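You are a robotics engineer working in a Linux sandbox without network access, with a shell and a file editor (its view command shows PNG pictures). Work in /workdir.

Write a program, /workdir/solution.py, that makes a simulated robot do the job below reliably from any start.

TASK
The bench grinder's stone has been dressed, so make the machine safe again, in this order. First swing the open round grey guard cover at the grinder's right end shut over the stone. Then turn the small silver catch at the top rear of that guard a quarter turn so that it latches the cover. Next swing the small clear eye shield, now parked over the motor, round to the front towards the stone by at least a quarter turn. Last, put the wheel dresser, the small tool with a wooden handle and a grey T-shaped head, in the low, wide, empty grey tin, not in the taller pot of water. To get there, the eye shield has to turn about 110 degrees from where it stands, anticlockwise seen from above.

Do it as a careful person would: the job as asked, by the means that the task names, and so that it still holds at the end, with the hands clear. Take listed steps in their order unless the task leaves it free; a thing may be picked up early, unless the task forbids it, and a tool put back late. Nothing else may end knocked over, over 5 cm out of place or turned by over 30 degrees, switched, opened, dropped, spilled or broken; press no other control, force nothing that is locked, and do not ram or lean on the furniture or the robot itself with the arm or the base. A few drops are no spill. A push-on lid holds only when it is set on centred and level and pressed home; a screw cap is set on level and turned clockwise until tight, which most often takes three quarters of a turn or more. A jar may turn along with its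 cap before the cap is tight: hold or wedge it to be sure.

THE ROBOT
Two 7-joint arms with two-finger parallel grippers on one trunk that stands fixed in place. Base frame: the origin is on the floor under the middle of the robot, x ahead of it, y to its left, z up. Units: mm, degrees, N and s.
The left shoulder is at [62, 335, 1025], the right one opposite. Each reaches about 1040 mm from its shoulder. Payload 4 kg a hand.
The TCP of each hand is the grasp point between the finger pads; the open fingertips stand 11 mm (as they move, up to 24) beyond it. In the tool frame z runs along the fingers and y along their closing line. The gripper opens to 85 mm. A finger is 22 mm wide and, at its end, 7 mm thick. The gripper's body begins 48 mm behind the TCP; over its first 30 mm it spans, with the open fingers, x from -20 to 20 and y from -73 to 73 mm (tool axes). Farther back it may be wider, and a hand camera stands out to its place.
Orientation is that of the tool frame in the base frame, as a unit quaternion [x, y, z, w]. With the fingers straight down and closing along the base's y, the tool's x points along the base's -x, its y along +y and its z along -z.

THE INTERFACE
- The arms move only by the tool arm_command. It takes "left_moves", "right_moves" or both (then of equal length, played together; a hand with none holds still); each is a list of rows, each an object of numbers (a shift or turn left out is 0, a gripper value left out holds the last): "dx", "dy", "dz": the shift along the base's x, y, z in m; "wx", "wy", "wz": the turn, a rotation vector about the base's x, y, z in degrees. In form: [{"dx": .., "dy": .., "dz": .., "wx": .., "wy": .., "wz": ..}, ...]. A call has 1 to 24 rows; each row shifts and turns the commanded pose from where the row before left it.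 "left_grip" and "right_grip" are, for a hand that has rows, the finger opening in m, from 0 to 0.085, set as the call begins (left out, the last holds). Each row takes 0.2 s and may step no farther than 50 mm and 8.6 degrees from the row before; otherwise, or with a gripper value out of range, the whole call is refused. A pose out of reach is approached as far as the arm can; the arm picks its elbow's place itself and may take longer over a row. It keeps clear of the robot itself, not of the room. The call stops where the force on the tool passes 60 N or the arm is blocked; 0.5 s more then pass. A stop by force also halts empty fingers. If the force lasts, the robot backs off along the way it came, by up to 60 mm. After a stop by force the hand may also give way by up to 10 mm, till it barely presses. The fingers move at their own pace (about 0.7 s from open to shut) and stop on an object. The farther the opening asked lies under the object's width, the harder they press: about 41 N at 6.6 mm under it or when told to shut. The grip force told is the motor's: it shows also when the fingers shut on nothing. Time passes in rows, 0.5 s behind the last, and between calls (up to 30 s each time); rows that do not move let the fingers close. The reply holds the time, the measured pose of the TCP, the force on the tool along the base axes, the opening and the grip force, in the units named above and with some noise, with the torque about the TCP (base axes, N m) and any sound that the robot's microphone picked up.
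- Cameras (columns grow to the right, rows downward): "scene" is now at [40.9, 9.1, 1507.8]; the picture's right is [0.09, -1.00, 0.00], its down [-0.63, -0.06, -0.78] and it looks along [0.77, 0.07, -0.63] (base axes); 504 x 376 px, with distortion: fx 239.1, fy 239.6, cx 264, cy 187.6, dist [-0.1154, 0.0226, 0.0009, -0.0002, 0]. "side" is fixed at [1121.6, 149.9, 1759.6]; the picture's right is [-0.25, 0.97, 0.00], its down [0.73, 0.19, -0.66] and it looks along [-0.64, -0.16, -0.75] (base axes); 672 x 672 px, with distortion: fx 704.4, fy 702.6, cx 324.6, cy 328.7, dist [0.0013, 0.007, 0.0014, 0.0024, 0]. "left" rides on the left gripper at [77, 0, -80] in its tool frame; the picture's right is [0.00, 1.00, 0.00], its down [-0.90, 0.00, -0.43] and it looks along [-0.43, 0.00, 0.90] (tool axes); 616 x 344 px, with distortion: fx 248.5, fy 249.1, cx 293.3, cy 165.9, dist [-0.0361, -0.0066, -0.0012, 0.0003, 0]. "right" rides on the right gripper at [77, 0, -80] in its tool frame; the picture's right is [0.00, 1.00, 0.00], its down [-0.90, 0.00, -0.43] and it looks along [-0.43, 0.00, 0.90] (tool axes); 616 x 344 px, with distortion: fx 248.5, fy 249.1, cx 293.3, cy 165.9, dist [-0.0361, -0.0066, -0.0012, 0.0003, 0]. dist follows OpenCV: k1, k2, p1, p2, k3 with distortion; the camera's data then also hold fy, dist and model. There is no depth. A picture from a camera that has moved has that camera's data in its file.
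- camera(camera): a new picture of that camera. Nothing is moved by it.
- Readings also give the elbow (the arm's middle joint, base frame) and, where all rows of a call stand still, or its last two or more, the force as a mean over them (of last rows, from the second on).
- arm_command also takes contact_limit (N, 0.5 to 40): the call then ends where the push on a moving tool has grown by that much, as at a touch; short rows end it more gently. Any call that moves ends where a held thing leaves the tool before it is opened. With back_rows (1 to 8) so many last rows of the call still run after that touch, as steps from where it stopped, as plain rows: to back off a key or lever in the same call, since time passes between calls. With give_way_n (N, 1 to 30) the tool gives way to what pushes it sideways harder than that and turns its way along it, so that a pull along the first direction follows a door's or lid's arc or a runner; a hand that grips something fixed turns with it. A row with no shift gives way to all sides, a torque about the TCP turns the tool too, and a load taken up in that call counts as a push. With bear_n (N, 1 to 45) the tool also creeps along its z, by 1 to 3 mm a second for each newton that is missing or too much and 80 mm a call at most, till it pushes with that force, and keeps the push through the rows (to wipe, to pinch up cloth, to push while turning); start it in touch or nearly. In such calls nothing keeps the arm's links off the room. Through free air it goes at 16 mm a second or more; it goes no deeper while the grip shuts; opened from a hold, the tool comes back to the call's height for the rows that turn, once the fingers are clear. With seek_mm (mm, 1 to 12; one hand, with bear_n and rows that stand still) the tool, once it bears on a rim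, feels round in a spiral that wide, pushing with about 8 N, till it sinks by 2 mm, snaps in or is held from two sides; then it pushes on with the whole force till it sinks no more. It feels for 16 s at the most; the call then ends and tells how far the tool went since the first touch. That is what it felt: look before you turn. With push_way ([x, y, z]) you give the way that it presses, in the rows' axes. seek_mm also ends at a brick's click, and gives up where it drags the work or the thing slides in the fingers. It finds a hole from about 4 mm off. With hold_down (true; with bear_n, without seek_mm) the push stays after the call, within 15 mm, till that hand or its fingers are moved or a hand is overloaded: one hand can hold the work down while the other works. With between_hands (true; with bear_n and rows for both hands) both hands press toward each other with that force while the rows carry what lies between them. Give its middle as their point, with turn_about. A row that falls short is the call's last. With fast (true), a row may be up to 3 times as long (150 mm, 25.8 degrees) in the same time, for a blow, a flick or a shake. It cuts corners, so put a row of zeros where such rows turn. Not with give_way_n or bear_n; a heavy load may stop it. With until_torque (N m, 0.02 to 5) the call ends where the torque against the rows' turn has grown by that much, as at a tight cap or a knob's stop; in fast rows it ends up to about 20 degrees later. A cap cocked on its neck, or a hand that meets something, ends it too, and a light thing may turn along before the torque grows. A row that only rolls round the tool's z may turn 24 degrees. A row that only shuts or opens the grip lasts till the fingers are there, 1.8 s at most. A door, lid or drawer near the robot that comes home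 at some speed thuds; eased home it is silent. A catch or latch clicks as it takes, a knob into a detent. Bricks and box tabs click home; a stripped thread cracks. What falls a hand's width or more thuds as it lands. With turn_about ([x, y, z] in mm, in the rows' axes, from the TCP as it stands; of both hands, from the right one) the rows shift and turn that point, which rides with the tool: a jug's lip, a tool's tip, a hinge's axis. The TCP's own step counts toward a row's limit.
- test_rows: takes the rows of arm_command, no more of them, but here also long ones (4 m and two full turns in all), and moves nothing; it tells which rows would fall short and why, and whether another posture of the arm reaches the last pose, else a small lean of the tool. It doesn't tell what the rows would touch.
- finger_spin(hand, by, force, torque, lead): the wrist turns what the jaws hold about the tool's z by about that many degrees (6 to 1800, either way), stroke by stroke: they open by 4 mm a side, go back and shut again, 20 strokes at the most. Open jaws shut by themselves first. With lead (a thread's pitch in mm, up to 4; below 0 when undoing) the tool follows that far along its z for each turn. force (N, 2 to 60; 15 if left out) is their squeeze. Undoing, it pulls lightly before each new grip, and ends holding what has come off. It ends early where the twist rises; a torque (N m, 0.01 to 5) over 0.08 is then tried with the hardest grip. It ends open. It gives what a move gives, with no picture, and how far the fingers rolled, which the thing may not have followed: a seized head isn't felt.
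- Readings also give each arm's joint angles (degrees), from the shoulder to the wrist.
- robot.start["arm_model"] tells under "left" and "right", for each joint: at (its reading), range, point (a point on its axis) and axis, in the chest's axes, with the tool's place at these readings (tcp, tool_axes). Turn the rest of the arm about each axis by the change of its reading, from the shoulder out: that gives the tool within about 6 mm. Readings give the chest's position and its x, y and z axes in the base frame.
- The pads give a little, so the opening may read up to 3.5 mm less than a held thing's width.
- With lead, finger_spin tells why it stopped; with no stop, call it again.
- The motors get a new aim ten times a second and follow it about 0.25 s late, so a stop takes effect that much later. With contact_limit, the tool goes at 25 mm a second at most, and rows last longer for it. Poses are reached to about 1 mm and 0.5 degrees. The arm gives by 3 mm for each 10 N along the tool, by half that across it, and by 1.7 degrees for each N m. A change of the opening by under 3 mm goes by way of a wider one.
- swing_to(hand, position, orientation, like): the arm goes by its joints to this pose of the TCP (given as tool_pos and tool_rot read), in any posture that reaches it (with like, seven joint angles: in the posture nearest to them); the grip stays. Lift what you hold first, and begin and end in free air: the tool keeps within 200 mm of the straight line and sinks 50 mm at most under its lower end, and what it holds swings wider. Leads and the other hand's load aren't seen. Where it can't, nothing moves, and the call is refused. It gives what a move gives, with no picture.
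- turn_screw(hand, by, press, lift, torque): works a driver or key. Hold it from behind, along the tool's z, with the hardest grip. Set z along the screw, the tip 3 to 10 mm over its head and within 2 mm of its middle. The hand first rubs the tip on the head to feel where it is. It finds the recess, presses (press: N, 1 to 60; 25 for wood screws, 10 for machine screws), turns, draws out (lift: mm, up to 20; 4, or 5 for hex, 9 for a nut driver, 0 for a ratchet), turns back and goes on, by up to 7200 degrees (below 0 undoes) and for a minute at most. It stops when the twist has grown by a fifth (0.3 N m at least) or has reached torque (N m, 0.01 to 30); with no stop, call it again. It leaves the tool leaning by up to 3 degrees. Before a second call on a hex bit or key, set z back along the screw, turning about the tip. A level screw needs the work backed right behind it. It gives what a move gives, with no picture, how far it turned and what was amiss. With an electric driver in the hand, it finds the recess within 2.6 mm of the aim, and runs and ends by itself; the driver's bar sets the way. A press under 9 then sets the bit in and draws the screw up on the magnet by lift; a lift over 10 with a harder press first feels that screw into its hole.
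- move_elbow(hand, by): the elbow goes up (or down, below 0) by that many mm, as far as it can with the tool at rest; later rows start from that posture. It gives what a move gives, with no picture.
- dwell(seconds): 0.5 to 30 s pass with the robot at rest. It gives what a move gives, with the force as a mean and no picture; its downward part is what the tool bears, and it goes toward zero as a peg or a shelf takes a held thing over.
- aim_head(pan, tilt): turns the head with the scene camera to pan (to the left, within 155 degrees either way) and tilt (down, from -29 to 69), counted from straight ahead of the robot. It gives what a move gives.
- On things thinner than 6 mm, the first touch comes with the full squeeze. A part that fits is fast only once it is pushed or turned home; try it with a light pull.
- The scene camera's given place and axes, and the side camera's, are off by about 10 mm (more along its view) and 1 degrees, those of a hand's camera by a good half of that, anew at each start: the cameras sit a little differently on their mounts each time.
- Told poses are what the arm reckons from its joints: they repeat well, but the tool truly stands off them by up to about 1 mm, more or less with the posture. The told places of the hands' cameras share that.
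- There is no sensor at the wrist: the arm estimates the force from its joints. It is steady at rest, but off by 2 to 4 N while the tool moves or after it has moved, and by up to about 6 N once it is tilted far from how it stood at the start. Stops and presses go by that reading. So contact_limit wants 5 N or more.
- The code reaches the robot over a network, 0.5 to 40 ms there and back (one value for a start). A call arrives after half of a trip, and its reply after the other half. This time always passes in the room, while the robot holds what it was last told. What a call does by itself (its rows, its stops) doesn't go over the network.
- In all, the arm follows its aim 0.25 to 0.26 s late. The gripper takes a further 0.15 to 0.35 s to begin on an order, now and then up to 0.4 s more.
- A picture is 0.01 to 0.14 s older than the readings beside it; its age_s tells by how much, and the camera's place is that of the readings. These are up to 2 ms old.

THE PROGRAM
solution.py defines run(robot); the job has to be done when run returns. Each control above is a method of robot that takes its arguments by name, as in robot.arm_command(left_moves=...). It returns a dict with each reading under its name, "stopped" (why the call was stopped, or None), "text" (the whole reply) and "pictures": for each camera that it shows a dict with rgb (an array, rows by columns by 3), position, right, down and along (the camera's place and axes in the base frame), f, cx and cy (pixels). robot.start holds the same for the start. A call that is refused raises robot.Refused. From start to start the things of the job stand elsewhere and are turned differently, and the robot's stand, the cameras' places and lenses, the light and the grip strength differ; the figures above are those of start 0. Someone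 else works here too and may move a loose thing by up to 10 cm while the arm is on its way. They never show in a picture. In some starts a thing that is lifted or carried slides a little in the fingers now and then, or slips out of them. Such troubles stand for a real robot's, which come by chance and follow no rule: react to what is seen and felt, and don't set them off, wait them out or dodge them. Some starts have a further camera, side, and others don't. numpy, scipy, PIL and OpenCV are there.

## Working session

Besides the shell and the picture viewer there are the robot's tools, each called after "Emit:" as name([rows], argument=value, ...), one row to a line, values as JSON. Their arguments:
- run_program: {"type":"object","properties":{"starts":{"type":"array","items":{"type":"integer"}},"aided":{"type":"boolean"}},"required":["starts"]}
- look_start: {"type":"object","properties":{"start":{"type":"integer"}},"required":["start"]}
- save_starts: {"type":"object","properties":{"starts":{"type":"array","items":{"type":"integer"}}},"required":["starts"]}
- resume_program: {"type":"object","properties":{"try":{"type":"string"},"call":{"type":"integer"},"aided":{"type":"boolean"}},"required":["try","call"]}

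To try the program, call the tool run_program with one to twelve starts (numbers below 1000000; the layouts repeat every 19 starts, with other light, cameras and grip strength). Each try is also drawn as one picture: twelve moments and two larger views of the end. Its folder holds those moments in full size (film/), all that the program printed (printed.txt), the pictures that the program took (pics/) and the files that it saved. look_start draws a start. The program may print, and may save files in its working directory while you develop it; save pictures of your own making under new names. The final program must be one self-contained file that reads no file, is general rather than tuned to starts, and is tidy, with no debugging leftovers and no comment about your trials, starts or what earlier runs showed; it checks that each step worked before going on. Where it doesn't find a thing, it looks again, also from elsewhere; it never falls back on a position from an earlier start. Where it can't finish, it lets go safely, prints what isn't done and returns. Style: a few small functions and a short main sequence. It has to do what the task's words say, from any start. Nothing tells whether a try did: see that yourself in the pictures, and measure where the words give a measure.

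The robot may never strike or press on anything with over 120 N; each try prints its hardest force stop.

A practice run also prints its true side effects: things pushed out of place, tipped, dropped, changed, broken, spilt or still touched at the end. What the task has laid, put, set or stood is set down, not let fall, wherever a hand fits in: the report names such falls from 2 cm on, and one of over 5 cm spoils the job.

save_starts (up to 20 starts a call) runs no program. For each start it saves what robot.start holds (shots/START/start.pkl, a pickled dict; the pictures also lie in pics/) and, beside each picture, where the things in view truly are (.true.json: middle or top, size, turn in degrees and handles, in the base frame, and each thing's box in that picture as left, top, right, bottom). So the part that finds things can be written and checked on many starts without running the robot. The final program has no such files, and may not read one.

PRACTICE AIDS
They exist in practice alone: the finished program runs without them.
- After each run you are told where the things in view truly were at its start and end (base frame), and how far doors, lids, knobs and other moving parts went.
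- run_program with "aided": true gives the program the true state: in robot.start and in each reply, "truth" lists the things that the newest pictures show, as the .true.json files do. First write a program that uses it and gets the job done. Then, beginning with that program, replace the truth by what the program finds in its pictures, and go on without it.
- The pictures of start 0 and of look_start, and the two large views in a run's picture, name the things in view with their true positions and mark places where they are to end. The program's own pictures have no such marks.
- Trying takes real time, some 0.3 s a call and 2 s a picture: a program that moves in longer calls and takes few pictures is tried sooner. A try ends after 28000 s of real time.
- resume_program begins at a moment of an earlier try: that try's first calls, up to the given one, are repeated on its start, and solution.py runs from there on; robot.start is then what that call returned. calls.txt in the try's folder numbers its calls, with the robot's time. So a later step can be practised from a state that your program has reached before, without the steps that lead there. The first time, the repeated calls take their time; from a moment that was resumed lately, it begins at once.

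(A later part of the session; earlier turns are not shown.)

Emit:
run_program(starts=[16,4,5,8,10,15,17,19,21,25], aided=true)

```text
start 16: the program ran to its end; ended at 175 s after 100 calls; force stops 0; side effects: none; picture: runs/010_start16/film.png
truly, at the start (base frame, mm): stone cover middle [561.0, -302.0, 975.0], turned to 85.0 degrees (shut 0.0, open 85.0); stone cover catch middle [599.0, -225.0, 1054.0], turned to 90.0 degrees (shut 0.0, open 90.0); eye shield middle [620.0, -105.0, 1087.0], turned to 0.0 degrees (shut 0.0, open 125.0); wheel dresser middle [405.0, -367.0, 869.0], turned -32.0 degrees; drain tin middle [726.0, -508.0, 891.0], turned -135.0 degrees; tool rest middle [523.0, -84.0, 966.0], slid to 0.0 (shut 0.0, open 16.0); grinding wheel middle [577.0, -157.0, 975.0], turned to 0.0 degrees (shut 0.0, open 360.0); grinder switch middle [621.0, -23.0, 897.0], turned to -13.0 degrees (shut -13.0, open 13.0); quench pot middle [569.0, -541.0, 910.0], turned -135.0 degrees
truly, at the end (base frame, mm): stone cover middle [560.0, -182.0, 975.0], turned to -0.0 degrees (shut 0.0, open 85.0); stone cover catch middle [593.0, -218.0, 1052.0], turned to -0.0 degrees (shut 0.0, open 90.0); eye shield middle [569.0, -103.0, 1087.0], turned to 111.4 degrees (shut 0.0, open 125.0); wheel dresser middle [742.0, -511.0, 908.0], turned 165.0 degrees; drain tin middle [727.0, -508.0, 891.0], turned -135.0 degrees; quench pot middle [569.0, -541.0, 910.0], turned -135.0 degrees; jack ram middle [747.0, -690.0, 951.0], slid to -0.0 (shut 0.0, open 70.0); plaited rope middle [754.0, -352.0, 949.0]; jack pump lever middle [733.0, -650.0, 919.0], turned to -0.0 degrees (shut -8.0, open 40.0); right bit case catch middle [757.0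, -304.0, 983.0], turned to -0.0 degrees (shut 0.0, open 70.0); lawn feed carton middle [880.0, -588.0, 982.0], turned -147.0 degrees; sanding sleeve middle [868.0, -423.0, 971.0], turned -115.0 degrees; bit case lid middle [809.0, -295.0, 991.0], turned to -0.0 degrees (shut 0.0, open 110.0); pair of pliers middle [832.0, -287.0, 1006.0], turned -113.0 degrees; pliers handle middle [816.0, -280.0, 1004.0], turned to 0.0 degrees (shut 0.0, open 30.0); jack release valve middle [704.0, -641.0, 869.0], turned to 0.0 degrees (shut 0.0, open 180.0)
truly, parts that move: stone cover turns from 0 (shut) to 85 (open) degrees: 85 at the start, -0 to 85 on the way, -0 at the end; stone cover catch turns from 0 (shut) to 90 (open) degrees: 90 at the start, -0 to 90 on the way, -0 at the end; eye shield turns from 0 (shut) to 125 (open) degrees: 0 at the start, 0 to 111.4 on the way, 111.4 at the end; tool rest slides from 0 (shut) to 16 (open) mm: 0 at the start, 0 to 0 on the way, 0 at the end; grinding wheel turns from 0 (shut) to 360 (open) degrees: 0 at the start, 0 to 0 on the way, 0 at the end; grinder switch turns from -13 (shut) to 13 (open) degrees: -13 at the start, -13 to -13 on the way, -13 at the end; wire wheel turns from 0 (shut) to 360 (open) degrees: 0 at the start, 0 to 0 on the way, 0 at the end; wire wheel cover catch turns from 0 (shut) to 90 (open) degrees: 0 at the start, 0 to 0 on the way, 0 at the end
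retries: []

start 4: the program ran to its end; ended at 174 s after 103 calls; force stops 0; side effects: none; picture: runs/010_start4/film.png
truly, at the start (base frame, mm): stone cover middle [660.0, 132.0, 975.0], turned to 85.0 degrees (shut 0.0, open 85.0); stone cover catch middle [633.0, 214.0, 1054.0], turned to 90.0 degrees (shut 0.0, open 90.0); eye shield middle [563.0, 314.0, 1087.0], turned to 0.0 degrees (shut 0.0, open 125.0); wheel dresser middle [621.0, -215.0, 869.0], turned 63.0 degrees; drain tin middle [881.0, 116.0, 891.0], turned -97.0 degrees; tool rest middle [479.0, 261.0, 966.0], slid to 0.0 (shut 0.0, open 16.0); grinding wheel middle [569.0, 247.0, 975.0], turned to 0.0 degrees (shut 0.0, open 360.0); grinder switch middle [506.0, 372.0, 897.0], turned to -13.0 degrees (shut -13.0, open 13.0)
truly, at the end (base frame, mm): stone cover middle [575.0, 217.0, 975.0], turned to -0.0 degrees (shut 0.0, open 85.0); stone cover catch middle [624.0, 214.0, 1052.0], turned to -0.0 degrees (shut 0.0, open 90.0); eye shield middle [525.0, 281.0, 1087.0], turned to 108.0 degrees (shut 0.0, open 125.0); wheel dresser middle [896.0, 126.0, 908.0], turned -150.0 degrees; drain tin middle [882.0, 116.0, 891.0], turned -97.0 degrees; quench pot middle [835.0, -30.0, 910.0], turned -90.0 degrees; right bit case catch middle [801.0, 270.0, 983.0], turned to -0.0 degrees (shut 0.0, open 70.0); plaited rope middle [832.0, 234.0, 949.0]; wire wheel cover catch middle [624.0, 533.0, 1052.0], turned to 0.0 degrees (shut 0.0, open 90.0); wire wheel cover middle [578.0, 530.0, 978.0], turned to 0.0 degrees (shut 0.0, open 85.0); wire wheel middle [570.0, 494.0, 975.0], turned to 0.0 degrees (shut 0.0, open 360.0); bit case lid middle [831.0, 313.0,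 991.0], turned to -0.0 degrees (shut 0.0, open 110.0); pliers handle middle [825.0, 329.0, 1004.0], turned to 0.0 degrees (shut 0.0, open 30.0); pair of pliers middle [841.0, 335.0, 1006.0], turned -68.0 degrees; left bit case catch middle [794.0, 322.0, 983.0], turned to -0.0 degrees (shut 0.0, open 70.0); plaited rope middle [721.0, 308.0, 971.0]
truly, parts that move: stone cover turns from 0 (shut) to 85 (open) degrees: 85 at the start, -0 to 85 on the way, -0 at the end; stone cover catch turns from 0 (shut) to 90 (open) degrees: 90 at the start, -0 to 90 on the way, -0 at the end; eye shield turns from 0 (shut) to 125 (open) degrees: 0 at the start, 0 to 108 on the way, 108 at the end; tool rest slides from 0 (shut) to 16 (open) mm: 0 at the start, 0 to 0 on the way, 0 at the end; grinding wheel turns from 0 (shut) to 360 (open) degrees: 0 at the start, 0 to 0 on the way, 0 at the end; grinder switch turns from -13 (shut) to 13 (open) degrees: -13 at the start, -13 to -13 on the way, -13 at the end; wire wheel cover catch turns from 0 (shut) to 90 (open) degrees: 0 at the start, 0 to 0 on the way, 0 at the end; wire wheel cover turns from 0 (shut) to 85 (open) degrees: 0 at the start, 0 to 0 on the way, 0 at the end
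retries: []

start 5: the program ran to its end; ended at 169 s after 101 calls; force stops 0; side effects: none; picture: runs/010_start5/film.png
truly, at the start (base frame, mm): stone cover middle [610.0, 82.0, 975.0], turned to 85.0 degrees (shut 0.0, open 85.0); stone cover catch middle [583.0, 164.0, 1054.0], turned to 90.0 degrees (shut 0.0, open 90.0); eye shield middle [513.0, 264.0, 1087.0], turned to 0.0 degrees (shut 0.0, open 125.0); wheel dresser middle [622.0, -320.0, 869.0], turned -95.0 degrees; drain tin middle [873.0, 54.0, 891.0], turned -90.0 degrees; tool rest middle [429.0, 211.0, 966.0], slid to 0.0 (shut 0.0, open 16.0); grinding wheel middle [519.0, 197.0, 975.0], turned to 0.0 degrees (shut 0.0, open 360.0); wire wheel middle [519.0, 444.0, 975.0], turned to 0.0 degrees (shut 0.0, open 360.0); grinder switch middle [456.0, 322.0, 897.0], turned to -13.0 degrees (shut -13.0, open 13.0); wire wheel cover catch middle [574.0, 483.0, 1052.0], turned to 0.0 degrees (shut 0.0, open 90.0); wire wheel cover middle [528.0, 480.0, 978.0], turned to 0.0 degrees (shut 0.0, open 85.0); plaited rope middle [671.0, 258.0, 971.0]; plaited rope middle [676.0, 304.0, 982.0]; plaited rope middle [700.0, 285.0, 986.0]; left bit case catch middle [744.0, 272.0, 983.0], turned to -0.0 degrees (shut 0.0, open 70.0); plaited rope middle [610.0, 453.0, 883.0]
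truly, at the end (base frame, mm): stone cover middle [525.0, 167.0, 975.0], turned to -0.0 degrees (shut 0.0, open 85.0); stone cover catch middle [574.0, 164.0, 1052.0], turned to -0.0 degrees (shut 0.0, open 90.0); eye shield middle [475.0, 229.0, 1087.0], turned to 111.1 degrees (shut 0.0, open 125.0); wheel dresser middle [885.0, 62.0, 907.0], turned -150.0 degrees; drain tin middle [873.0, 55.0, 891.0], turned -90.0 degrees; quench pot middle [785.0, -80.0, 910.0], turned -90.0 degrees; wire wheel cover catch middle [574.0, 483.0, 1052.0], turned to 0.0 degrees (shut 0.0, open 90.0); plaited rope middle [782.0, 184.0, 949.0]; right bit case catch middle [751.0, 220.0, 983.0], turned to -0.0 degrees (shut 0.0, open 70.0); wire wheel cover middle [528.0, 480.0, 978.0], turned to 0.0 degrees (shut 0.0, open 85.0); wire wheel middle [519.0, 444.0, 975.0], turned to 0.0 degrees (shut 0.0, open 360.0); jack pump lever middle [978.0, -41.0, 919.0], turned to -0.0 degrees (shut -8.0, open 40.0); jack ram middle [1016.0, -60.0, 951.0], slid to -0.0 (shut 0.0, open 70.0); bit case lid middle [781.0, 263.0, 991.0], turned to -0.0 degrees (shut 0.0, open 110.0); pliers handle middle [775.0, 279.0, 1004.0], turned to 0.0 degrees (shut 0.0, open 30.0); pair of pliers middle [791.0, 285.0, 1006.0], turned -68.0 degrees
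truly, parts that move: stone cover turns from 0 (shut) to 85 (open) degrees: 85 at the start, -0 to 85 on the way, -0 at the end; stone cover catch turns from 0 (shut) to 90 (open) degrees: 90 at the start, -0 to 90 on the way, -0 at the end; eye shield turns from 0 (shut) to 125 (open) degrees: 0 at the start, 0 to 111.1 on the way, 111.1 at the end; tool rest slides from 0 (shut) to 16 (open) mm: 0 at the start, 0 to 0 on the way, 0 at the end; grinding wheel turns from 0 (shut) to 360 (open) degrees: 0 at the start, 0 to 0 on the way, 0 at the end; wire wheel turns from 0 (shut) to 360 (open) degrees: 0 at the start, 0 to 0 on the way, 0 at the end; grinder switch turns from -13 (shut) to 13 (open) degrees: -13 at the start, -13 to -13 on the way, -13 at the end; wire wheel cover catch turns from 0 (shut) to 90 (open) degrees: 0 at the start, 0 to 0 on the way, 0 at the end
retries: []

start 8: the program ran to its end; ended at 201 s after 126 calls; force stops 0; side effects: none; picture: runs/010_start8/film.png
truly, at the start (base frame, mm): stone cover middle [610.0, 82.0, 975.0], turned to 85.0 degrees (shut 0.0, open 85.0); stone cover catch middle [583.0, 164.0, 1054.0], turned to 90.0 degrees (shut 0.0, open 90.0); eye shield middle [513.0, 264.0, 1087.0], turned to 0.0 degrees (shut 0.0, open 125.0); wheel dresser middle [518.0, -221.0, 869.0], turned -160.0 degrees; drain tin middle [873.0, 54.0, 891.0], turned -90.0 degrees; tool rest middle [429.0, 211.0, 966.0], slid to 0.0 (shut 0.0, open 16.0); grinding wheel middle [519.0, 197.0, 975.0], turned to 0.0 degrees (shut 0.0, open 360.0); grinder switch middle [456.0, 322.0, 897.0], turned to -13.0 degrees (shut -13.0, open 13.0); wire wheel middle [519.0, 444.0, 975.0], turned to 0.0 degrees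 (shut 0.0, open 360.0); wire wheel cover catch middle [574.0, 483.0, 1052.0], turned to 0.0 degrees (shut 0.0, open 90.0); wire wheel cover middle [528.0, 480.0, 978.0], turned to 0.0 degrees (shut 0.0, open 85.0); plaited rope middle [671.0, 258.0, 971.0]; plaited rope middle [676.0, 304.0, 982.0]
truly, at the end (base frame, mm): stone cover middle [525.0, 167.0, 975.0], turned to -0.0 degrees (shut 0.0, open 85.0); stone cover catch middle [574.0, 164.0, 1052.0], turned to -0.0 degrees (shut 0.0, open 90.0); eye shield middle [475.0, 229.0, 1087.0], turned to 110.8 degrees (shut 0.0, open 125.0); wheel dresser middle [888.0, 65.0, 908.0], turned -150.0 degrees; drain tin middle [874.0, 55.0, 891.0], turned -90.0 degrees; quench pot middle [785.0, -80.0, 910.0], turned -90.0 degrees; wire wheel cover catch middle [574.0, 483.0, 1052.0], turned to 0.0 degrees (shut 0.0, open 90.0); plaited rope middle [782.0, 184.0, 949.0]; wire wheel cover middle [528.0, 480.0, 978.0], turned to 0.0 degrees (shut 0.0, open 85.0); right bit case catch middle [751.0, 220.0, 983.0], turned to -0.0 degrees (shut 0.0, open 70.0); wire wheel middle [519.0, 444.0, 975.0], turned to 0.0 degrees (shut 0.0, open 360.0); jack pump lever middle [978.0, -41.0, 919.0], turned to -0.0 degrees (shut -8.0, open 40.0); jack ram middle [1016.0, -60.0, 951.0], slid to -0.0 (shut 0.0, open 70.0); bit case lid middle [781.0, 263.0, 991.0], turned to -0.0 degrees (shut 0.0, open 110.0); pliers handle middle [775.0, 279.0, 1004.0], turned to 0.0 degrees (shut 0.0, open 30.0); pair of pliers middle [791.0, 285.0, 1006.0], turned -68.0 degrees
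truly, parts that move: stone cover turns from 0 (shut) to 85 (open) degrees: 85 at the start, -0 to 85 on the way, -0 at the end; stone cover catch turns from 0 (shut) to 90 (open) degrees: 90 at the start, -0 to 90 on the way, -0 at the end; eye shield turns from 0 (shut) to 125 (open) degrees: 0 at the start, 0 to 110.8 on the way, 110.8 at the end; tool rest slides from 0 (shut) to 16 (open) mm: 0 at the start, 0 to 0 on the way, 0 at the end; grinding wheel turns from 0 (shut) to 360 (open) degrees: 0 at the start, 0 to 0 on the way, 0 at the end; grinder switch turns from -13 (shut) to 13 (open) degrees: -13 at the start, -13 to -13 on the way, -13 at the end; wire wheel turns from 0 (shut) to 360 (open) degrees: 0 at the start, 0 to 0 on the way, 0 at the end; wire wheel cover catch turns from 0 (shut) to 90 (open) degrees: 0 at the start, 0 to 0 on the way, 0 at the end
retries: ['the dresser is not where it was seen']

start 10: the program ran to its end; ended at 179 s after 102 calls; force stops 0; side effects: none; picture: runs/010_start10/film.png
truly, at the start (base frame, mm): stone cover middle [561.0, 332.0, 975.0], turned to 85.0 degrees (shut 0.0, open 85.0); stone cover catch middle [533.0, 414.0, 1054.0], turned to 90.0 degrees (shut 0.0, open 90.0); eye shield middle [463.0, 514.0, 1087.0], turned to 0.0 degrees (shut 0.0, open 125.0); wheel dresser middle [500.0, 134.0, 869.0], turned -114.0 degrees; drain tin middle [823.0, 304.0, 891.0], turned -90.0 degrees; tool rest middle [379.0, 461.0, 966.0], slid to 0.0 (shut 0.0, open 16.0); grinding wheel middle [469.0, 447.0, 975.0], turned to 0.0 degrees (shut 0.0, open 360.0); tool rest wing nut middle [392.0, 484.0, 942.0], turned to 0.0 degrees (shut 0.0, open 180.0); grinder switch middle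 [406.0, 572.0, 897.0], turned to -13.0 degrees (shut -13.0, open 13.0); plaited rope middle [621.0, 508.0, 971.0]; wire wheel middle [470.0, 694.0, 975.0], turned to 0.0 degrees (shut 0.0, open 360.0); plaited rope middle [626.0, 554.0, 982.0]; wire wheel cover catch middle [524.0, 733.0, 1052.0], turned to 0.0 degrees (shut 0.0, open 90.0); plaited rope middle [650.0, 535.0, 986.0]; wire wheel cover middle [478.0, 730.0, 978.0], turned to 0.0 degrees (shut 0.0, open 85.0); right bit case catch middle [701.0, 470.0, 983.0], turned to -0.0 degrees (shut 0.0, open 70.0)
truly, at the end (base frame, mm): stone cover middle [475.0, 417.0, 975.0], turned to -0.0 degrees (shut 0.0, open 85.0); stone cover catch middle [524.0, 414.0, 1052.0], turned to -0.0 degrees (shut 0.0, open 90.0); eye shield middle [425.0, 479.0, 1087.0], turned to 110.6 degrees (shut 0.0, open 125.0); wheel dresser middle [834.0, 311.0, 907.0], turned -150.0 degrees; drain tin middle [823.0, 304.0, 891.0], turned -90.0 degrees; right bit case catch middle [701.0, 470.0, 983.0], turned to -0.0 degrees (shut 0.0, open 70.0); plaited rope middle [732.0, 434.0, 949.0]; quench pot middle [735.0, 170.0, 910.0], turned -90.0 degrees; bit case lid middle [731.0, 513.0, 991.0], turned to -0.0 degrees (shut 0.0, open 110.0); pliers handle middle [725.0, 529.0, 1004.0], turned to 0.0 degrees (shut 0.0, open 30.0); pair of pliers middle [741.0, 535.0, 1006.0], turned -68.0 degrees; sanding sleeve middle [863.0, 464.0, 971.0], turned -70.0 degrees; left bit case catch middle [694.0, 522.0, 983.0], turned to -0.0 degrees (shut 0.0, open 70.0); bit case middle [729.0, 513.0, 973.0], turned -82.0 degrees; plaited rope middle [621.0, 508.0, 971.0]; plaited rope middle [650.0, 535.0, 986.0]
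truly, parts that move: stone cover turns from 0 (shut) to 85 (open) degrees: 85 at the start, -0 to 85 on the way, -0 at the end; stone cover catch turns from 0 (shut) to 90 (open) degrees: 90 at the start, -0 to 90 on the way, -0 at the end; eye shield turns from 0 (shut) to 125 (open) degrees: 0 at the start, 0 to 110.6 on the way, 110.6 at the end; tool rest slides from 0 (shut) to 16 (open) mm: 0 at the start, 0 to 0 on the way, 0 at the end; grinding wheel turns from 0 (shut) to 360 (open) degrees: 0 at the start, 0 to 0 on the way, 0 at the end; tool rest wing nut turns from 0 (shut) to 180 (open) degrees: 0 at the start, 0 to 0 on the way, 0 at the end; grinder switch turns from -13 (shut) to 13 (open) degrees: -13 at the start, -13 to -13 on the way, -13 at the end; wire wheel turns from 0 (shut) to 360 (open) degrees: 0 at the start, 0 to 0 on the way, 0 at the end
retries: []

start 15: the program ran to its end; ended at 370 s after 265 calls; force stops 0; side effects: none; picture: runs/010_start15/film.png
truly, at the start (base frame, mm): stone cover middle [560.0, -18.0, 975.0], turned to 85.0 degrees (shut 0.0, open 85.0); stone cover catch middle [533.0, 64.0, 1054.0], turned to 90.0 degrees (shut 0.0, open 90.0); eye shield middle [463.0, 164.0, 1087.0], turned to 0.0 degrees (shut 0.0, open 125.0); wheel dresser middle [559.0, -356.0, 869.0], turned -173.0 degrees; drain tin middle [788.0, -40.0, 891.0], turned 104.0 degrees; tool rest middle [379.0, 111.0, 966.0], slid to 0.0 (shut 0.0, open 16.0); grinding wheel middle [469.0, 97.0, 975.0], turned to 0.0 degrees (shut 0.0, open 360.0); grinder switch middle [406.0, 222.0, 897.0], turned to -13.0 degrees (shut -13.0, open 13.0); wire wheel middle [469.0, 344.0, 975.0], turned to 0.0 degrees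 (shut 0.0, open 360.0); wire wheel cover catch middle [524.0, 383.0, 1052.0], turned to 0.0 degrees (shut 0.0, open 90.0); plaited rope middle [621.0, 158.0, 971.0]; wire wheel cover middle [478.0, 380.0, 978.0], turned to 0.0 degrees (shut 0.0, open 85.0); plaited rope middle [626.0, 204.0, 982.0]; plaited rope middle [650.0, 185.0, 986.0]; left bit case catch middle [694.0, 172.0, 983.0], turned to -0.0 degrees (shut 0.0, open 70.0); upturned wooden box middle [659.0, 179.0, 910.0], turned -90.0 degrees
truly, at the end (base frame, mm): stone cover middle [475.0, 67.0, 975.0], turned to -0.0 degrees (shut 0.0, open 85.0); stone cover catch middle [524.0, 64.0, 1052.0], turned to -0.0 degrees (shut 0.0, open 90.0); eye shield middle [425.0, 130.0, 1087.0], turned to 108.7 degrees (shut 0.0, open 125.0); wheel dresser middle [499.0, -135.0, 869.0], turned -158.0 degrees; drain tin middle [788.0, -40.0, 891.0], turned 104.0 degrees; grinding wheel middle [469.0, 97.0, 975.0], turned to 0.0 degrees (shut 0.0, open 360.0); wire wheel cover catch middle [524.0, 383.0, 1052.0], turned to 0.0 degrees (shut 0.0, open 90.0); bolt middle [425.0, 590.0, 866.0], turned -80.0 degrees; tool rest middle [379.0, 111.0, 966.0], slid to 0.0 (shut 0.0, open 16.0); pipe tee middle [453.0, 560.0, 874.0], turned 70.0 degrees; wire wheel cover middle [478.0, 380.0, 978.0], turned to 0.0 degrees (shut 0.0, open 85.0); wire wheel middle [469.0, 344.0, 975.0], turned to 0.0 degrees (shut 0.0, open 360.0); clevis middle [489.0, 489.0, 882.0], turned -93.0 degrees; aluminium cowl middle [633.0, 534.0, 993.0], turned -90.0 degrees; shackle middle [511.0, 603.0, 866.0], turned 20.0 degrees; quench pot middle [735.0, -180.0, 910.0], turned -90.0 degrees
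truly, parts that move: stone cover turns from 0 (shut) to 85 (open) degrees: 85 at the start, -0 to 85 on the way, -0 at the end; stone cover catch turns from 0 (shut) to 90 (open) degrees: 90 at the start, -0 to 90 on the way, -0 at the end; eye shield turns from 0 (shut) to 125 (open) degrees: 0 at the start, 0 to 108.7 on the way, 108.7 at the end; tool rest slides from 0 (shut) to 16 (open) mm: 0 at the start, 0 to 0 on the way, 0 at the end; grinding wheel turns from 0 (shut) to 360 (open) degrees: 0 at the start, 0 to 0 on the way, 0 at the end; grinder switch turns from -13 (shut) to 13 (open) degrees: -13 at the start, -13 to -13 on the way, -13 at the end; wire wheel turns from 0 (shut) to 360 (open) degrees: 0 at the start, 0 to 0 on the way, 0 at the end; wire wheel cover catch turns from 0 (shut) to 90 (open) degrees: 0 at the start, 0 to 0 on the way, 0 at the end
Stopped: the dresser has come down on something else. Not done: put the dresser in the tin.
retries: ['the dresser has not come up with the fingers', 'the dresser is not where it was seen', 'the tin is out of reach', 'the tin is out of reach', 'the right arm met something on its way', 'the dresser has come down on something else']

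start 17: the program ran to its end; ended at 198 s after 126 calls; force stops 0; side effects: none; picture: runs/010_start17/film.png
truly, at the start (base frame, mm): stone cover middle [610.0, 83.0, 975.0], turned to 85.0 degrees (shut 0.0, open 85.0); stone cover catch middle [583.0, 164.0, 1054.0], turned to 90.0 degrees (shut 0.0, open 90.0); eye shield middle [513.0, 264.0, 1087.0], turned to 0.0 degrees (shut 0.0, open 125.0); wheel dresser middle [567.0, -398.0, 869.0], turned 137.0 degrees; drain tin middle [844.0, 65.0, 891.0], turned -20.0 degrees; tool rest middle [429.0, 211.0, 966.0], slid to 0.0 (shut 0.0, open 16.0); grinding wheel middle [519.0, 197.0, 975.0], turned to 0.0 degrees (shut 0.0, open 360.0); grinder switch middle [456.0, 322.0, 897.0], turned to -13.0 degrees (shut -13.0, open 13.0); wire wheel middle [519.0, 444.0, 975.0], turned to 0.0 degrees (shut 0.0, open 360.0); wire wheel cover catch middle [574.0, 483.0, 1052.0], turned to 0.0 degrees (shut 0.0, open 90.0); wire wheel cover middle [528.0, 480.0, 978.0], turned to 0.0 degrees (shut 0.0, open 85.0); plaited rope middle [671.0, 258.0, 971.0]; plaited rope middle [676.0, 304.0, 982.0]
truly, at the end (base frame, mm): stone cover middle [525.0, 167.0, 975.0], turned to -0.0 degrees (shut 0.0, open 85.0); stone cover catch middle [574.0, 164.0, 1052.0], turned to -0.0 degrees (shut 0.0, open 90.0); eye shield middle [476.0, 229.0, 1087.0], turned to 112.5 degrees (shut 0.0, open 125.0); wheel dresser middle [855.0, 72.0, 907.0], turned -149.0 degrees; drain tin middle [844.0, 65.0, 891.0], turned -20.0 degrees; quench pot middle [785.0, -80.0, 910.0], turned -90.0 degrees; wire wheel cover catch middle [574.0, 483.0, 1052.0], turned to 0.0 degrees (shut 0.0, open 90.0); right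 bit case catch middle [751.0, 220.0, 983.0], turned to -0.0 degrees (shut 0.0, open 70.0); plaited rope middle [782.0, 184.0, 949.0]; wire wheel cover middle [528.0, 480.0, 978.0], turned to 0.0 degrees (shut 0.0, open 85.0); wire wheel middle [519.0, 444.0, 975.0], turned to 0.0 degrees (shut 0.0, open 360.0); bit case lid middle [781.0, 263.0, 991.0], turned to -0.0 degrees (shut 0.0, open 110.0); pliers handle middle [775.0, 279.0, 1004.0], turned to 0.0 degrees (shut 0.0, open 30.0); pair of pliers middle [791.0, 285.0, 1006.0], turned -68.0 degrees; jack pump lever middle [978.0, -41.0, 919.0], turned to -0.0 degrees (shut -8.0, open 40.0); left bit case catch middle [743.0, 272.0, 983.0], turned to -0.0 degrees (shut 0.0, open 70.0)
truly, parts that move: stone cover turns from 0 (shut) to 85 (open) degrees: 85 at the start, -0 to 85 on the way, -0 at the end; stone cover catch turns from 0 (shut) to 90 (open) degrees: 90 at the start, -0 to 90 on the way, -0 at the end; eye shield turns from 0 (shut) to 125 (open) degrees: 0 at the start, 0 to 112.5 on the way, 112.5 at the end; tool rest slides from 0 (shut) to 16 (open) mm: 0 at the start, 0 to 0 on the way, 0 at the end; grinding wheel turns from 0 (shut) to 360 (open) degrees: 0 at the start, 0 to 0 on the way, 0 at the end; grinder switch turns from -13 (shut) to 13 (open) degrees: -13 at the start, -13 to -13 on the way, -13 at the end; wire wheel turns from 0 (shut) to 360 (open) degrees: 0 at the start, 0 to 0 on the way, 0 at the end; wire wheel cover catch turns from 0 (shut) to 90 (open) degrees: 0 at the start, 0 to 0 on the way, 0 at the end
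retries: ['the dresser is not where it was seen']

start 19: the program ran to its end; ended at 203 s after 130 calls; force stops 0; side effects: none; picture: runs/010_start19/film.png
truly, at the start (base frame, mm): stone cover middle [560.0, -68.0, 975.0], turned to 85.0 degrees (shut 0.0, open 85.0); stone cover catch middle [533.0, 14.0, 1054.0], turned to 90.0 degrees (shut 0.0, open 90.0); eye shield middle [463.0, 114.0, 1087.0], turned to 0.0 degrees (shut 0.0, open 125.0); wheel dresser middle [486.0, -275.0, 869.0], turned 60.0 degrees; drain tin middle [823.0, -96.0, 891.0], turned -90.0 degrees; tool rest middle [379.0, 61.0, 966.0], slid to 0.0 (shut 0.0, open 16.0); grinding wheel middle [469.0, 47.0, 975.0], turned to 0.0 degrees (shut 0.0, open 360.0); wire wheel cover catch middle [524.0, 333.0, 1052.0], turned to 0.0 degrees (shut 0.0, open 90.0); wire wheel middle [469.0, 294.0, 975.0], turned to 0.0 degrees (shut 0.0, open 360.0); grinder switch middle [406.0, 172.0, 897.0], turned to -13.0 degrees (shut -13.0, open 13.0); wire wheel cover middle [478.0, 330.0, 978.0], turned to 0.0 degrees (shut 0.0, open 85.0); plaited rope middle [626.0, 154.0, 982.0]; plaited rope middle [621.0, 108.0, 971.0]; plaited rope middle [650.0, 135.0, 986.0]; left bit case catch middle [694.0, 122.0, 983.0], turned to -0.0 degrees (shut 0.0, open 70.0); plaited rope middle [560.0, 303.0, 883.0]
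truly, at the end (base frame, mm): stone cover middle [475.0, 17.0, 975.0], turned to -0.0 degrees (shut 0.0, open 85.0); stone cover catch middle [524.0, 14.0, 1052.0], turned to -0.0 degrees (shut 0.0, open 90.0); eye shield middle [425.0, 79.0, 1087.0], turned to 111.5 degrees (shut 0.0, open 125.0); wheel dresser middle [834.0, -88.0, 907.0], turned -150.0 degrees; drain tin middle [823.0, -95.0, 891.0], turned -90.0 degrees; quench pot middle [735.0, -230.0, 910.0], turned -90.0 degrees; plaited rope middle [732.0, 34.0, 949.0]; right bit case catch middle [701.0, 70.0, 983.0], turned to -0.0 degrees (shut 0.0, open 70.0); jack ram middle [966.0, -210.0, 951.0], slid to -0.0 (shut 0.0, open 70.0); jack pump lever middle [928.0, -191.0, 919.0], turned to -0.0 degrees (shut -8.0, open 40.0); bit case lid middle [731.0, 113.0, 991.0], turned to -0.0 degrees (shut 0.0, open 110.0); sanding sleeve middle [863.0, 64.0, 971.0], turned -70.0 degrees; lawn feed carton middle [988.0, -43.0, 982.0], turned -102.0 degrees; pair of pliers middle [741.0, 135.0, 1006.0], turned -68.0 degrees; pliers handle middle [725.0, 129.0, 1004.0], turned to 0.0 degrees (shut 0.0, open 30.0); bit case middle [729.0, 113.0, 973.0], turned -82.0 degrees
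truly, parts that move: stone cover turns from 0 (shut) to 85 (open) degrees: 85 at the start, -0 to 85 on the way, -0 at the end; stone cover catch turns from 0 (shut) to 90 (open) degrees: 90 at the start, -0 to 90 on the way, -0 at the end; eye shield turns from 0 (shut) to 125 (open) degrees: 0 at the start, 0 to 111.5 on the way, 111.5 at the end; tool rest slides from 0 (shut) to 16 (open) mm: 0 at the start, 0 to 0 on the way, 0 at the end; grinding wheel turns from 0 (shut) to 360 (open) degrees: 0 at the start, 0 to 0 on the way, 0 at the end; wire wheel cover catch turns from 0 (shut) to 90 (open) degrees: 0 at the start, 0 to 0 on the way, 0 at the end; wire wheel turns from 0 (shut) to 360 (open) degrees: 0 at the start, 0 to 0 on the way, 0 at the end; grinder switch turns from -13 (shut) to 13 (open) degrees: -13 at the start, -13 to -13 on the way, -13 at the end
retries: ['the right arm met something on its way']

start 21: the program ran to its end; ended at 211 s after 132 calls; force stops 0; side effects: none; picture: runs/010_start21/film.png
truly, at the start (base frame, mm): stone cover middle [711.0, 282.0, 975.0], turned to 85.0 degrees (shut 0.0, open 85.0); stone cover catch middle [683.0, 364.0, 1054.0], turned to 90.0 degrees (shut 0.0, open 90.0); eye shield middle [613.0, 464.0, 1087.0], turned to 0.0 degrees (shut 0.0, open 125.0); wheel dresser middle [615.0, 16.0, 869.0], turned 179.0 degrees; drain tin middle [941.0, 254.0, 891.0], turned 1.0 degrees; tool rest middle [529.0, 411.0, 966.0], slid to 0.0 (shut 0.0, open 16.0); grinding wheel middle [619.0, 397.0, 975.0], turned to 0.0 degrees (shut 0.0, open 360.0); grinder switch middle [556.0, 522.0, 897.0], turned to -13.0 degrees (shut -13.0, open 13.0)
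truly, at the end (base frame, mm): stone cover middle [625.0, 367.0, 975.0], turned to -0.0 degrees (shut 0.0, open 85.0); stone cover catch middle [674.0, 364.0, 1052.0], turned to -0.0 degrees (shut 0.0, open 90.0); eye shield middle [576.0, 429.0, 1087.0], turned to 111.4 degrees (shut 0.0, open 125.0); wheel dresser middle [959.0, 249.0, 908.0], turned 165.0 degrees; drain tin middle [943.0, 254.0, 891.0], turned 1.0 degrees; right bit case catch middle [851.0, 420.0, 983.0], turned to -0.0 degrees (shut 0.0, open 70.0); plaited rope middle [882.0, 384.0, 949.0]; bit case lid middle [881.0, 463.0, 991.0], turned to -0.0 degrees (shut 0.0, open 110.0); pliers handle middle [875.0, 479.0, 1004.0], turned to 0.0 degrees (shut 0.0, open 30.0); plaited rope middle [771.0, 458.0, 971.0]; left bit case catch middle [844.0, 472.0, 983.0], turned to -0.0 degrees (shut 0.0, open 70.0); pair of pliers middle [891.0, 485.0, 1006.0], turned -68.0 degrees; quench pot middle [885.0, 120.0, 910.0], turned -90.0 degrees; plaited rope middle [800.0, 485.0, 986.0]; grinding wheel middle [619.0, 397.0, 975.0], turned to 0.0 degrees (shut 0.0, open 360.0); bit case middle [879.0, 463.0, 973.0], turned -82.0 degrees
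truly, parts that move: stone cover turns from 0 (shut) to 85 (open) degrees: 85 at the start, -0 to 85 on the way, -0 at the end; stone cover catch turns from 0 (shut) to 90 (open) degrees: 90 at the start, -0 to 90 on the way, -0 at the end; eye shield turns from 0 (shut) to 125 (open) degrees: 0 at the start, 0 to 111.4 on the way, 111.4 at the end; tool rest slides from 0 (shut) to 16 (open) mm: 0 at the start, 0 to 0 on the way, 0 at the end; grinding wheel turns from 0 (shut) to 360 (open) degrees: 0 at the start, 0 to 0 on the way, 0 at the end; grinder switch turns from -13 (shut) to 13 (open) degrees: -13 at the start, -13 to -13 on the way, -13 at the end; wire wheel turns from 0 (shut) to 360 (open) degrees: 0 at the start, 0 to 0 on the way, 0 at the end; wire wheel cover turns from 0 (shut) to 85 (open) degrees: 0 at the start, 0 to 0 on the way, 0 at the end
retries: ['the dresser is not where it was seen']

start 25: the program ran to its end; ended at 220 s after 136 calls; force stops 0; side effects: none; picture: runs/010_start25/film.png
truly, at the start (base frame, mm): stone cover middle [710.0, 183.0, 975.0], turned to 85.0 degrees (shut 0.0, open 85.0); stone cover catch middle [683.0, 264.0, 1054.0], turned to 90.0 degrees (shut 0.0, open 90.0); eye shield middle [613.0, 364.0, 1087.0], turned to 0.0 degrees (shut 0.0, open 125.0); wheel dresser middle [672.0, 4.0, 869.0], turned 27.0 degrees; drain tin middle [942.0, 167.0, 891.0], turned 105.0 degrees; tool rest middle [529.0, 311.0, 966.0], slid to 0.0 (shut 0.0, open 16.0); tool rest wing nut middle [542.0, 334.0, 942.0], turned to 0.0 degrees (shut 0.0, open 180.0); grinding wheel middle [619.0, 297.0, 975.0], turned to 0.0 degrees (shut 0.0, open 360.0); grinder switch middle [556.0,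 422.0, 897.0], turned to -13.0 degrees (shut -13.0, open 13.0); wire wheel middle [619.0, 544.0, 975.0], turned to 0.0 degrees (shut 0.0, open 360.0)
truly, at the end (base frame, mm): stone cover middle [625.0, 267.0, 975.0], turned to -0.0 degrees (shut 0.0, open 85.0); stone cover catch middle [674.0, 264.0, 1052.0], turned to -0.0 degrees (shut 0.0, open 90.0); eye shield middle [575.0, 329.0, 1087.0], turned to 110.9 degrees (shut 0.0, open 125.0); wheel dresser middle [956.0, 160.0, 908.0], turned 149.0 degrees; drain tin middle [943.0, 167.0, 891.0], turned 105.0 degrees; right bit case catch middle [851.0, 320.0, 983.0], turned to -0.0 degrees (shut 0.0, open 70.0); plaited rope middle [882.0, 284.0, 949.0]; bit case lid middle [881.0, 363.0, 991.0], turned to -0.0 degrees (shut 0.0, open 110.0); pliers handle middle [875.0, 379.0, 1004.0], turned to 0.0 degrees (shut 0.0, open 30.0); plaited rope middle [771.0, 358.0, 971.0]; left bit case catch middle [843.0, 372.0, 983.0], turned to -0.0 degrees (shut 0.0, open 70.0); pair of pliers middle [891.0, 385.0, 1006.0], turned -68.0 degrees; plaited rope middle [800.0, 385.0, 986.0]; bit case middle [879.0, 363.0, 973.0], turned -82.0 degrees; grinding wheel middle [619.0, 297.0, 975.0], turned to 0.0 degrees (shut 0.0, open 360.0); plaited rope middle [776.0, 404.0, 982.0]
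truly, parts that move: stone cover turns from 0 (shut) to 85 (open) degrees: 85 at the start, -0 to 85 on the way, -0 at the end; stone cover catch turns from 0 (shut) to 90 (open) degrees: 90 at the start, -0 to 90 on the way, -0 at the end; eye shield turns from 0 (shut) to 125 (open) degrees: 0 at the start, 0 to 110.9 on the way, 110.9 at the end; tool rest slides from 0 (shut) to 16 (open) mm: 0 at the start, 0 to 0 on the way, 0 at the end; tool rest wing nut turns from 0 (shut) to 180 (open) degrees: 0 at the start, 0 to 0 on the way, 0 at the end; grinding wheel turns from 0 (shut) to 360 (open) degrees: 0 at the start, 0 to 0 on the way, 0 at the end; grinder switch turns from -13 (shut) to 13 (open) degrees: -13 at the start, -13 to -13 on the way, -13 at the end; wire wheel turns from 0 (shut) to 360 (open) degrees: 0 at the start, 0 to 0 on the way, 0 at the end
retries: ['the dresser has not come up with the fingers']
```

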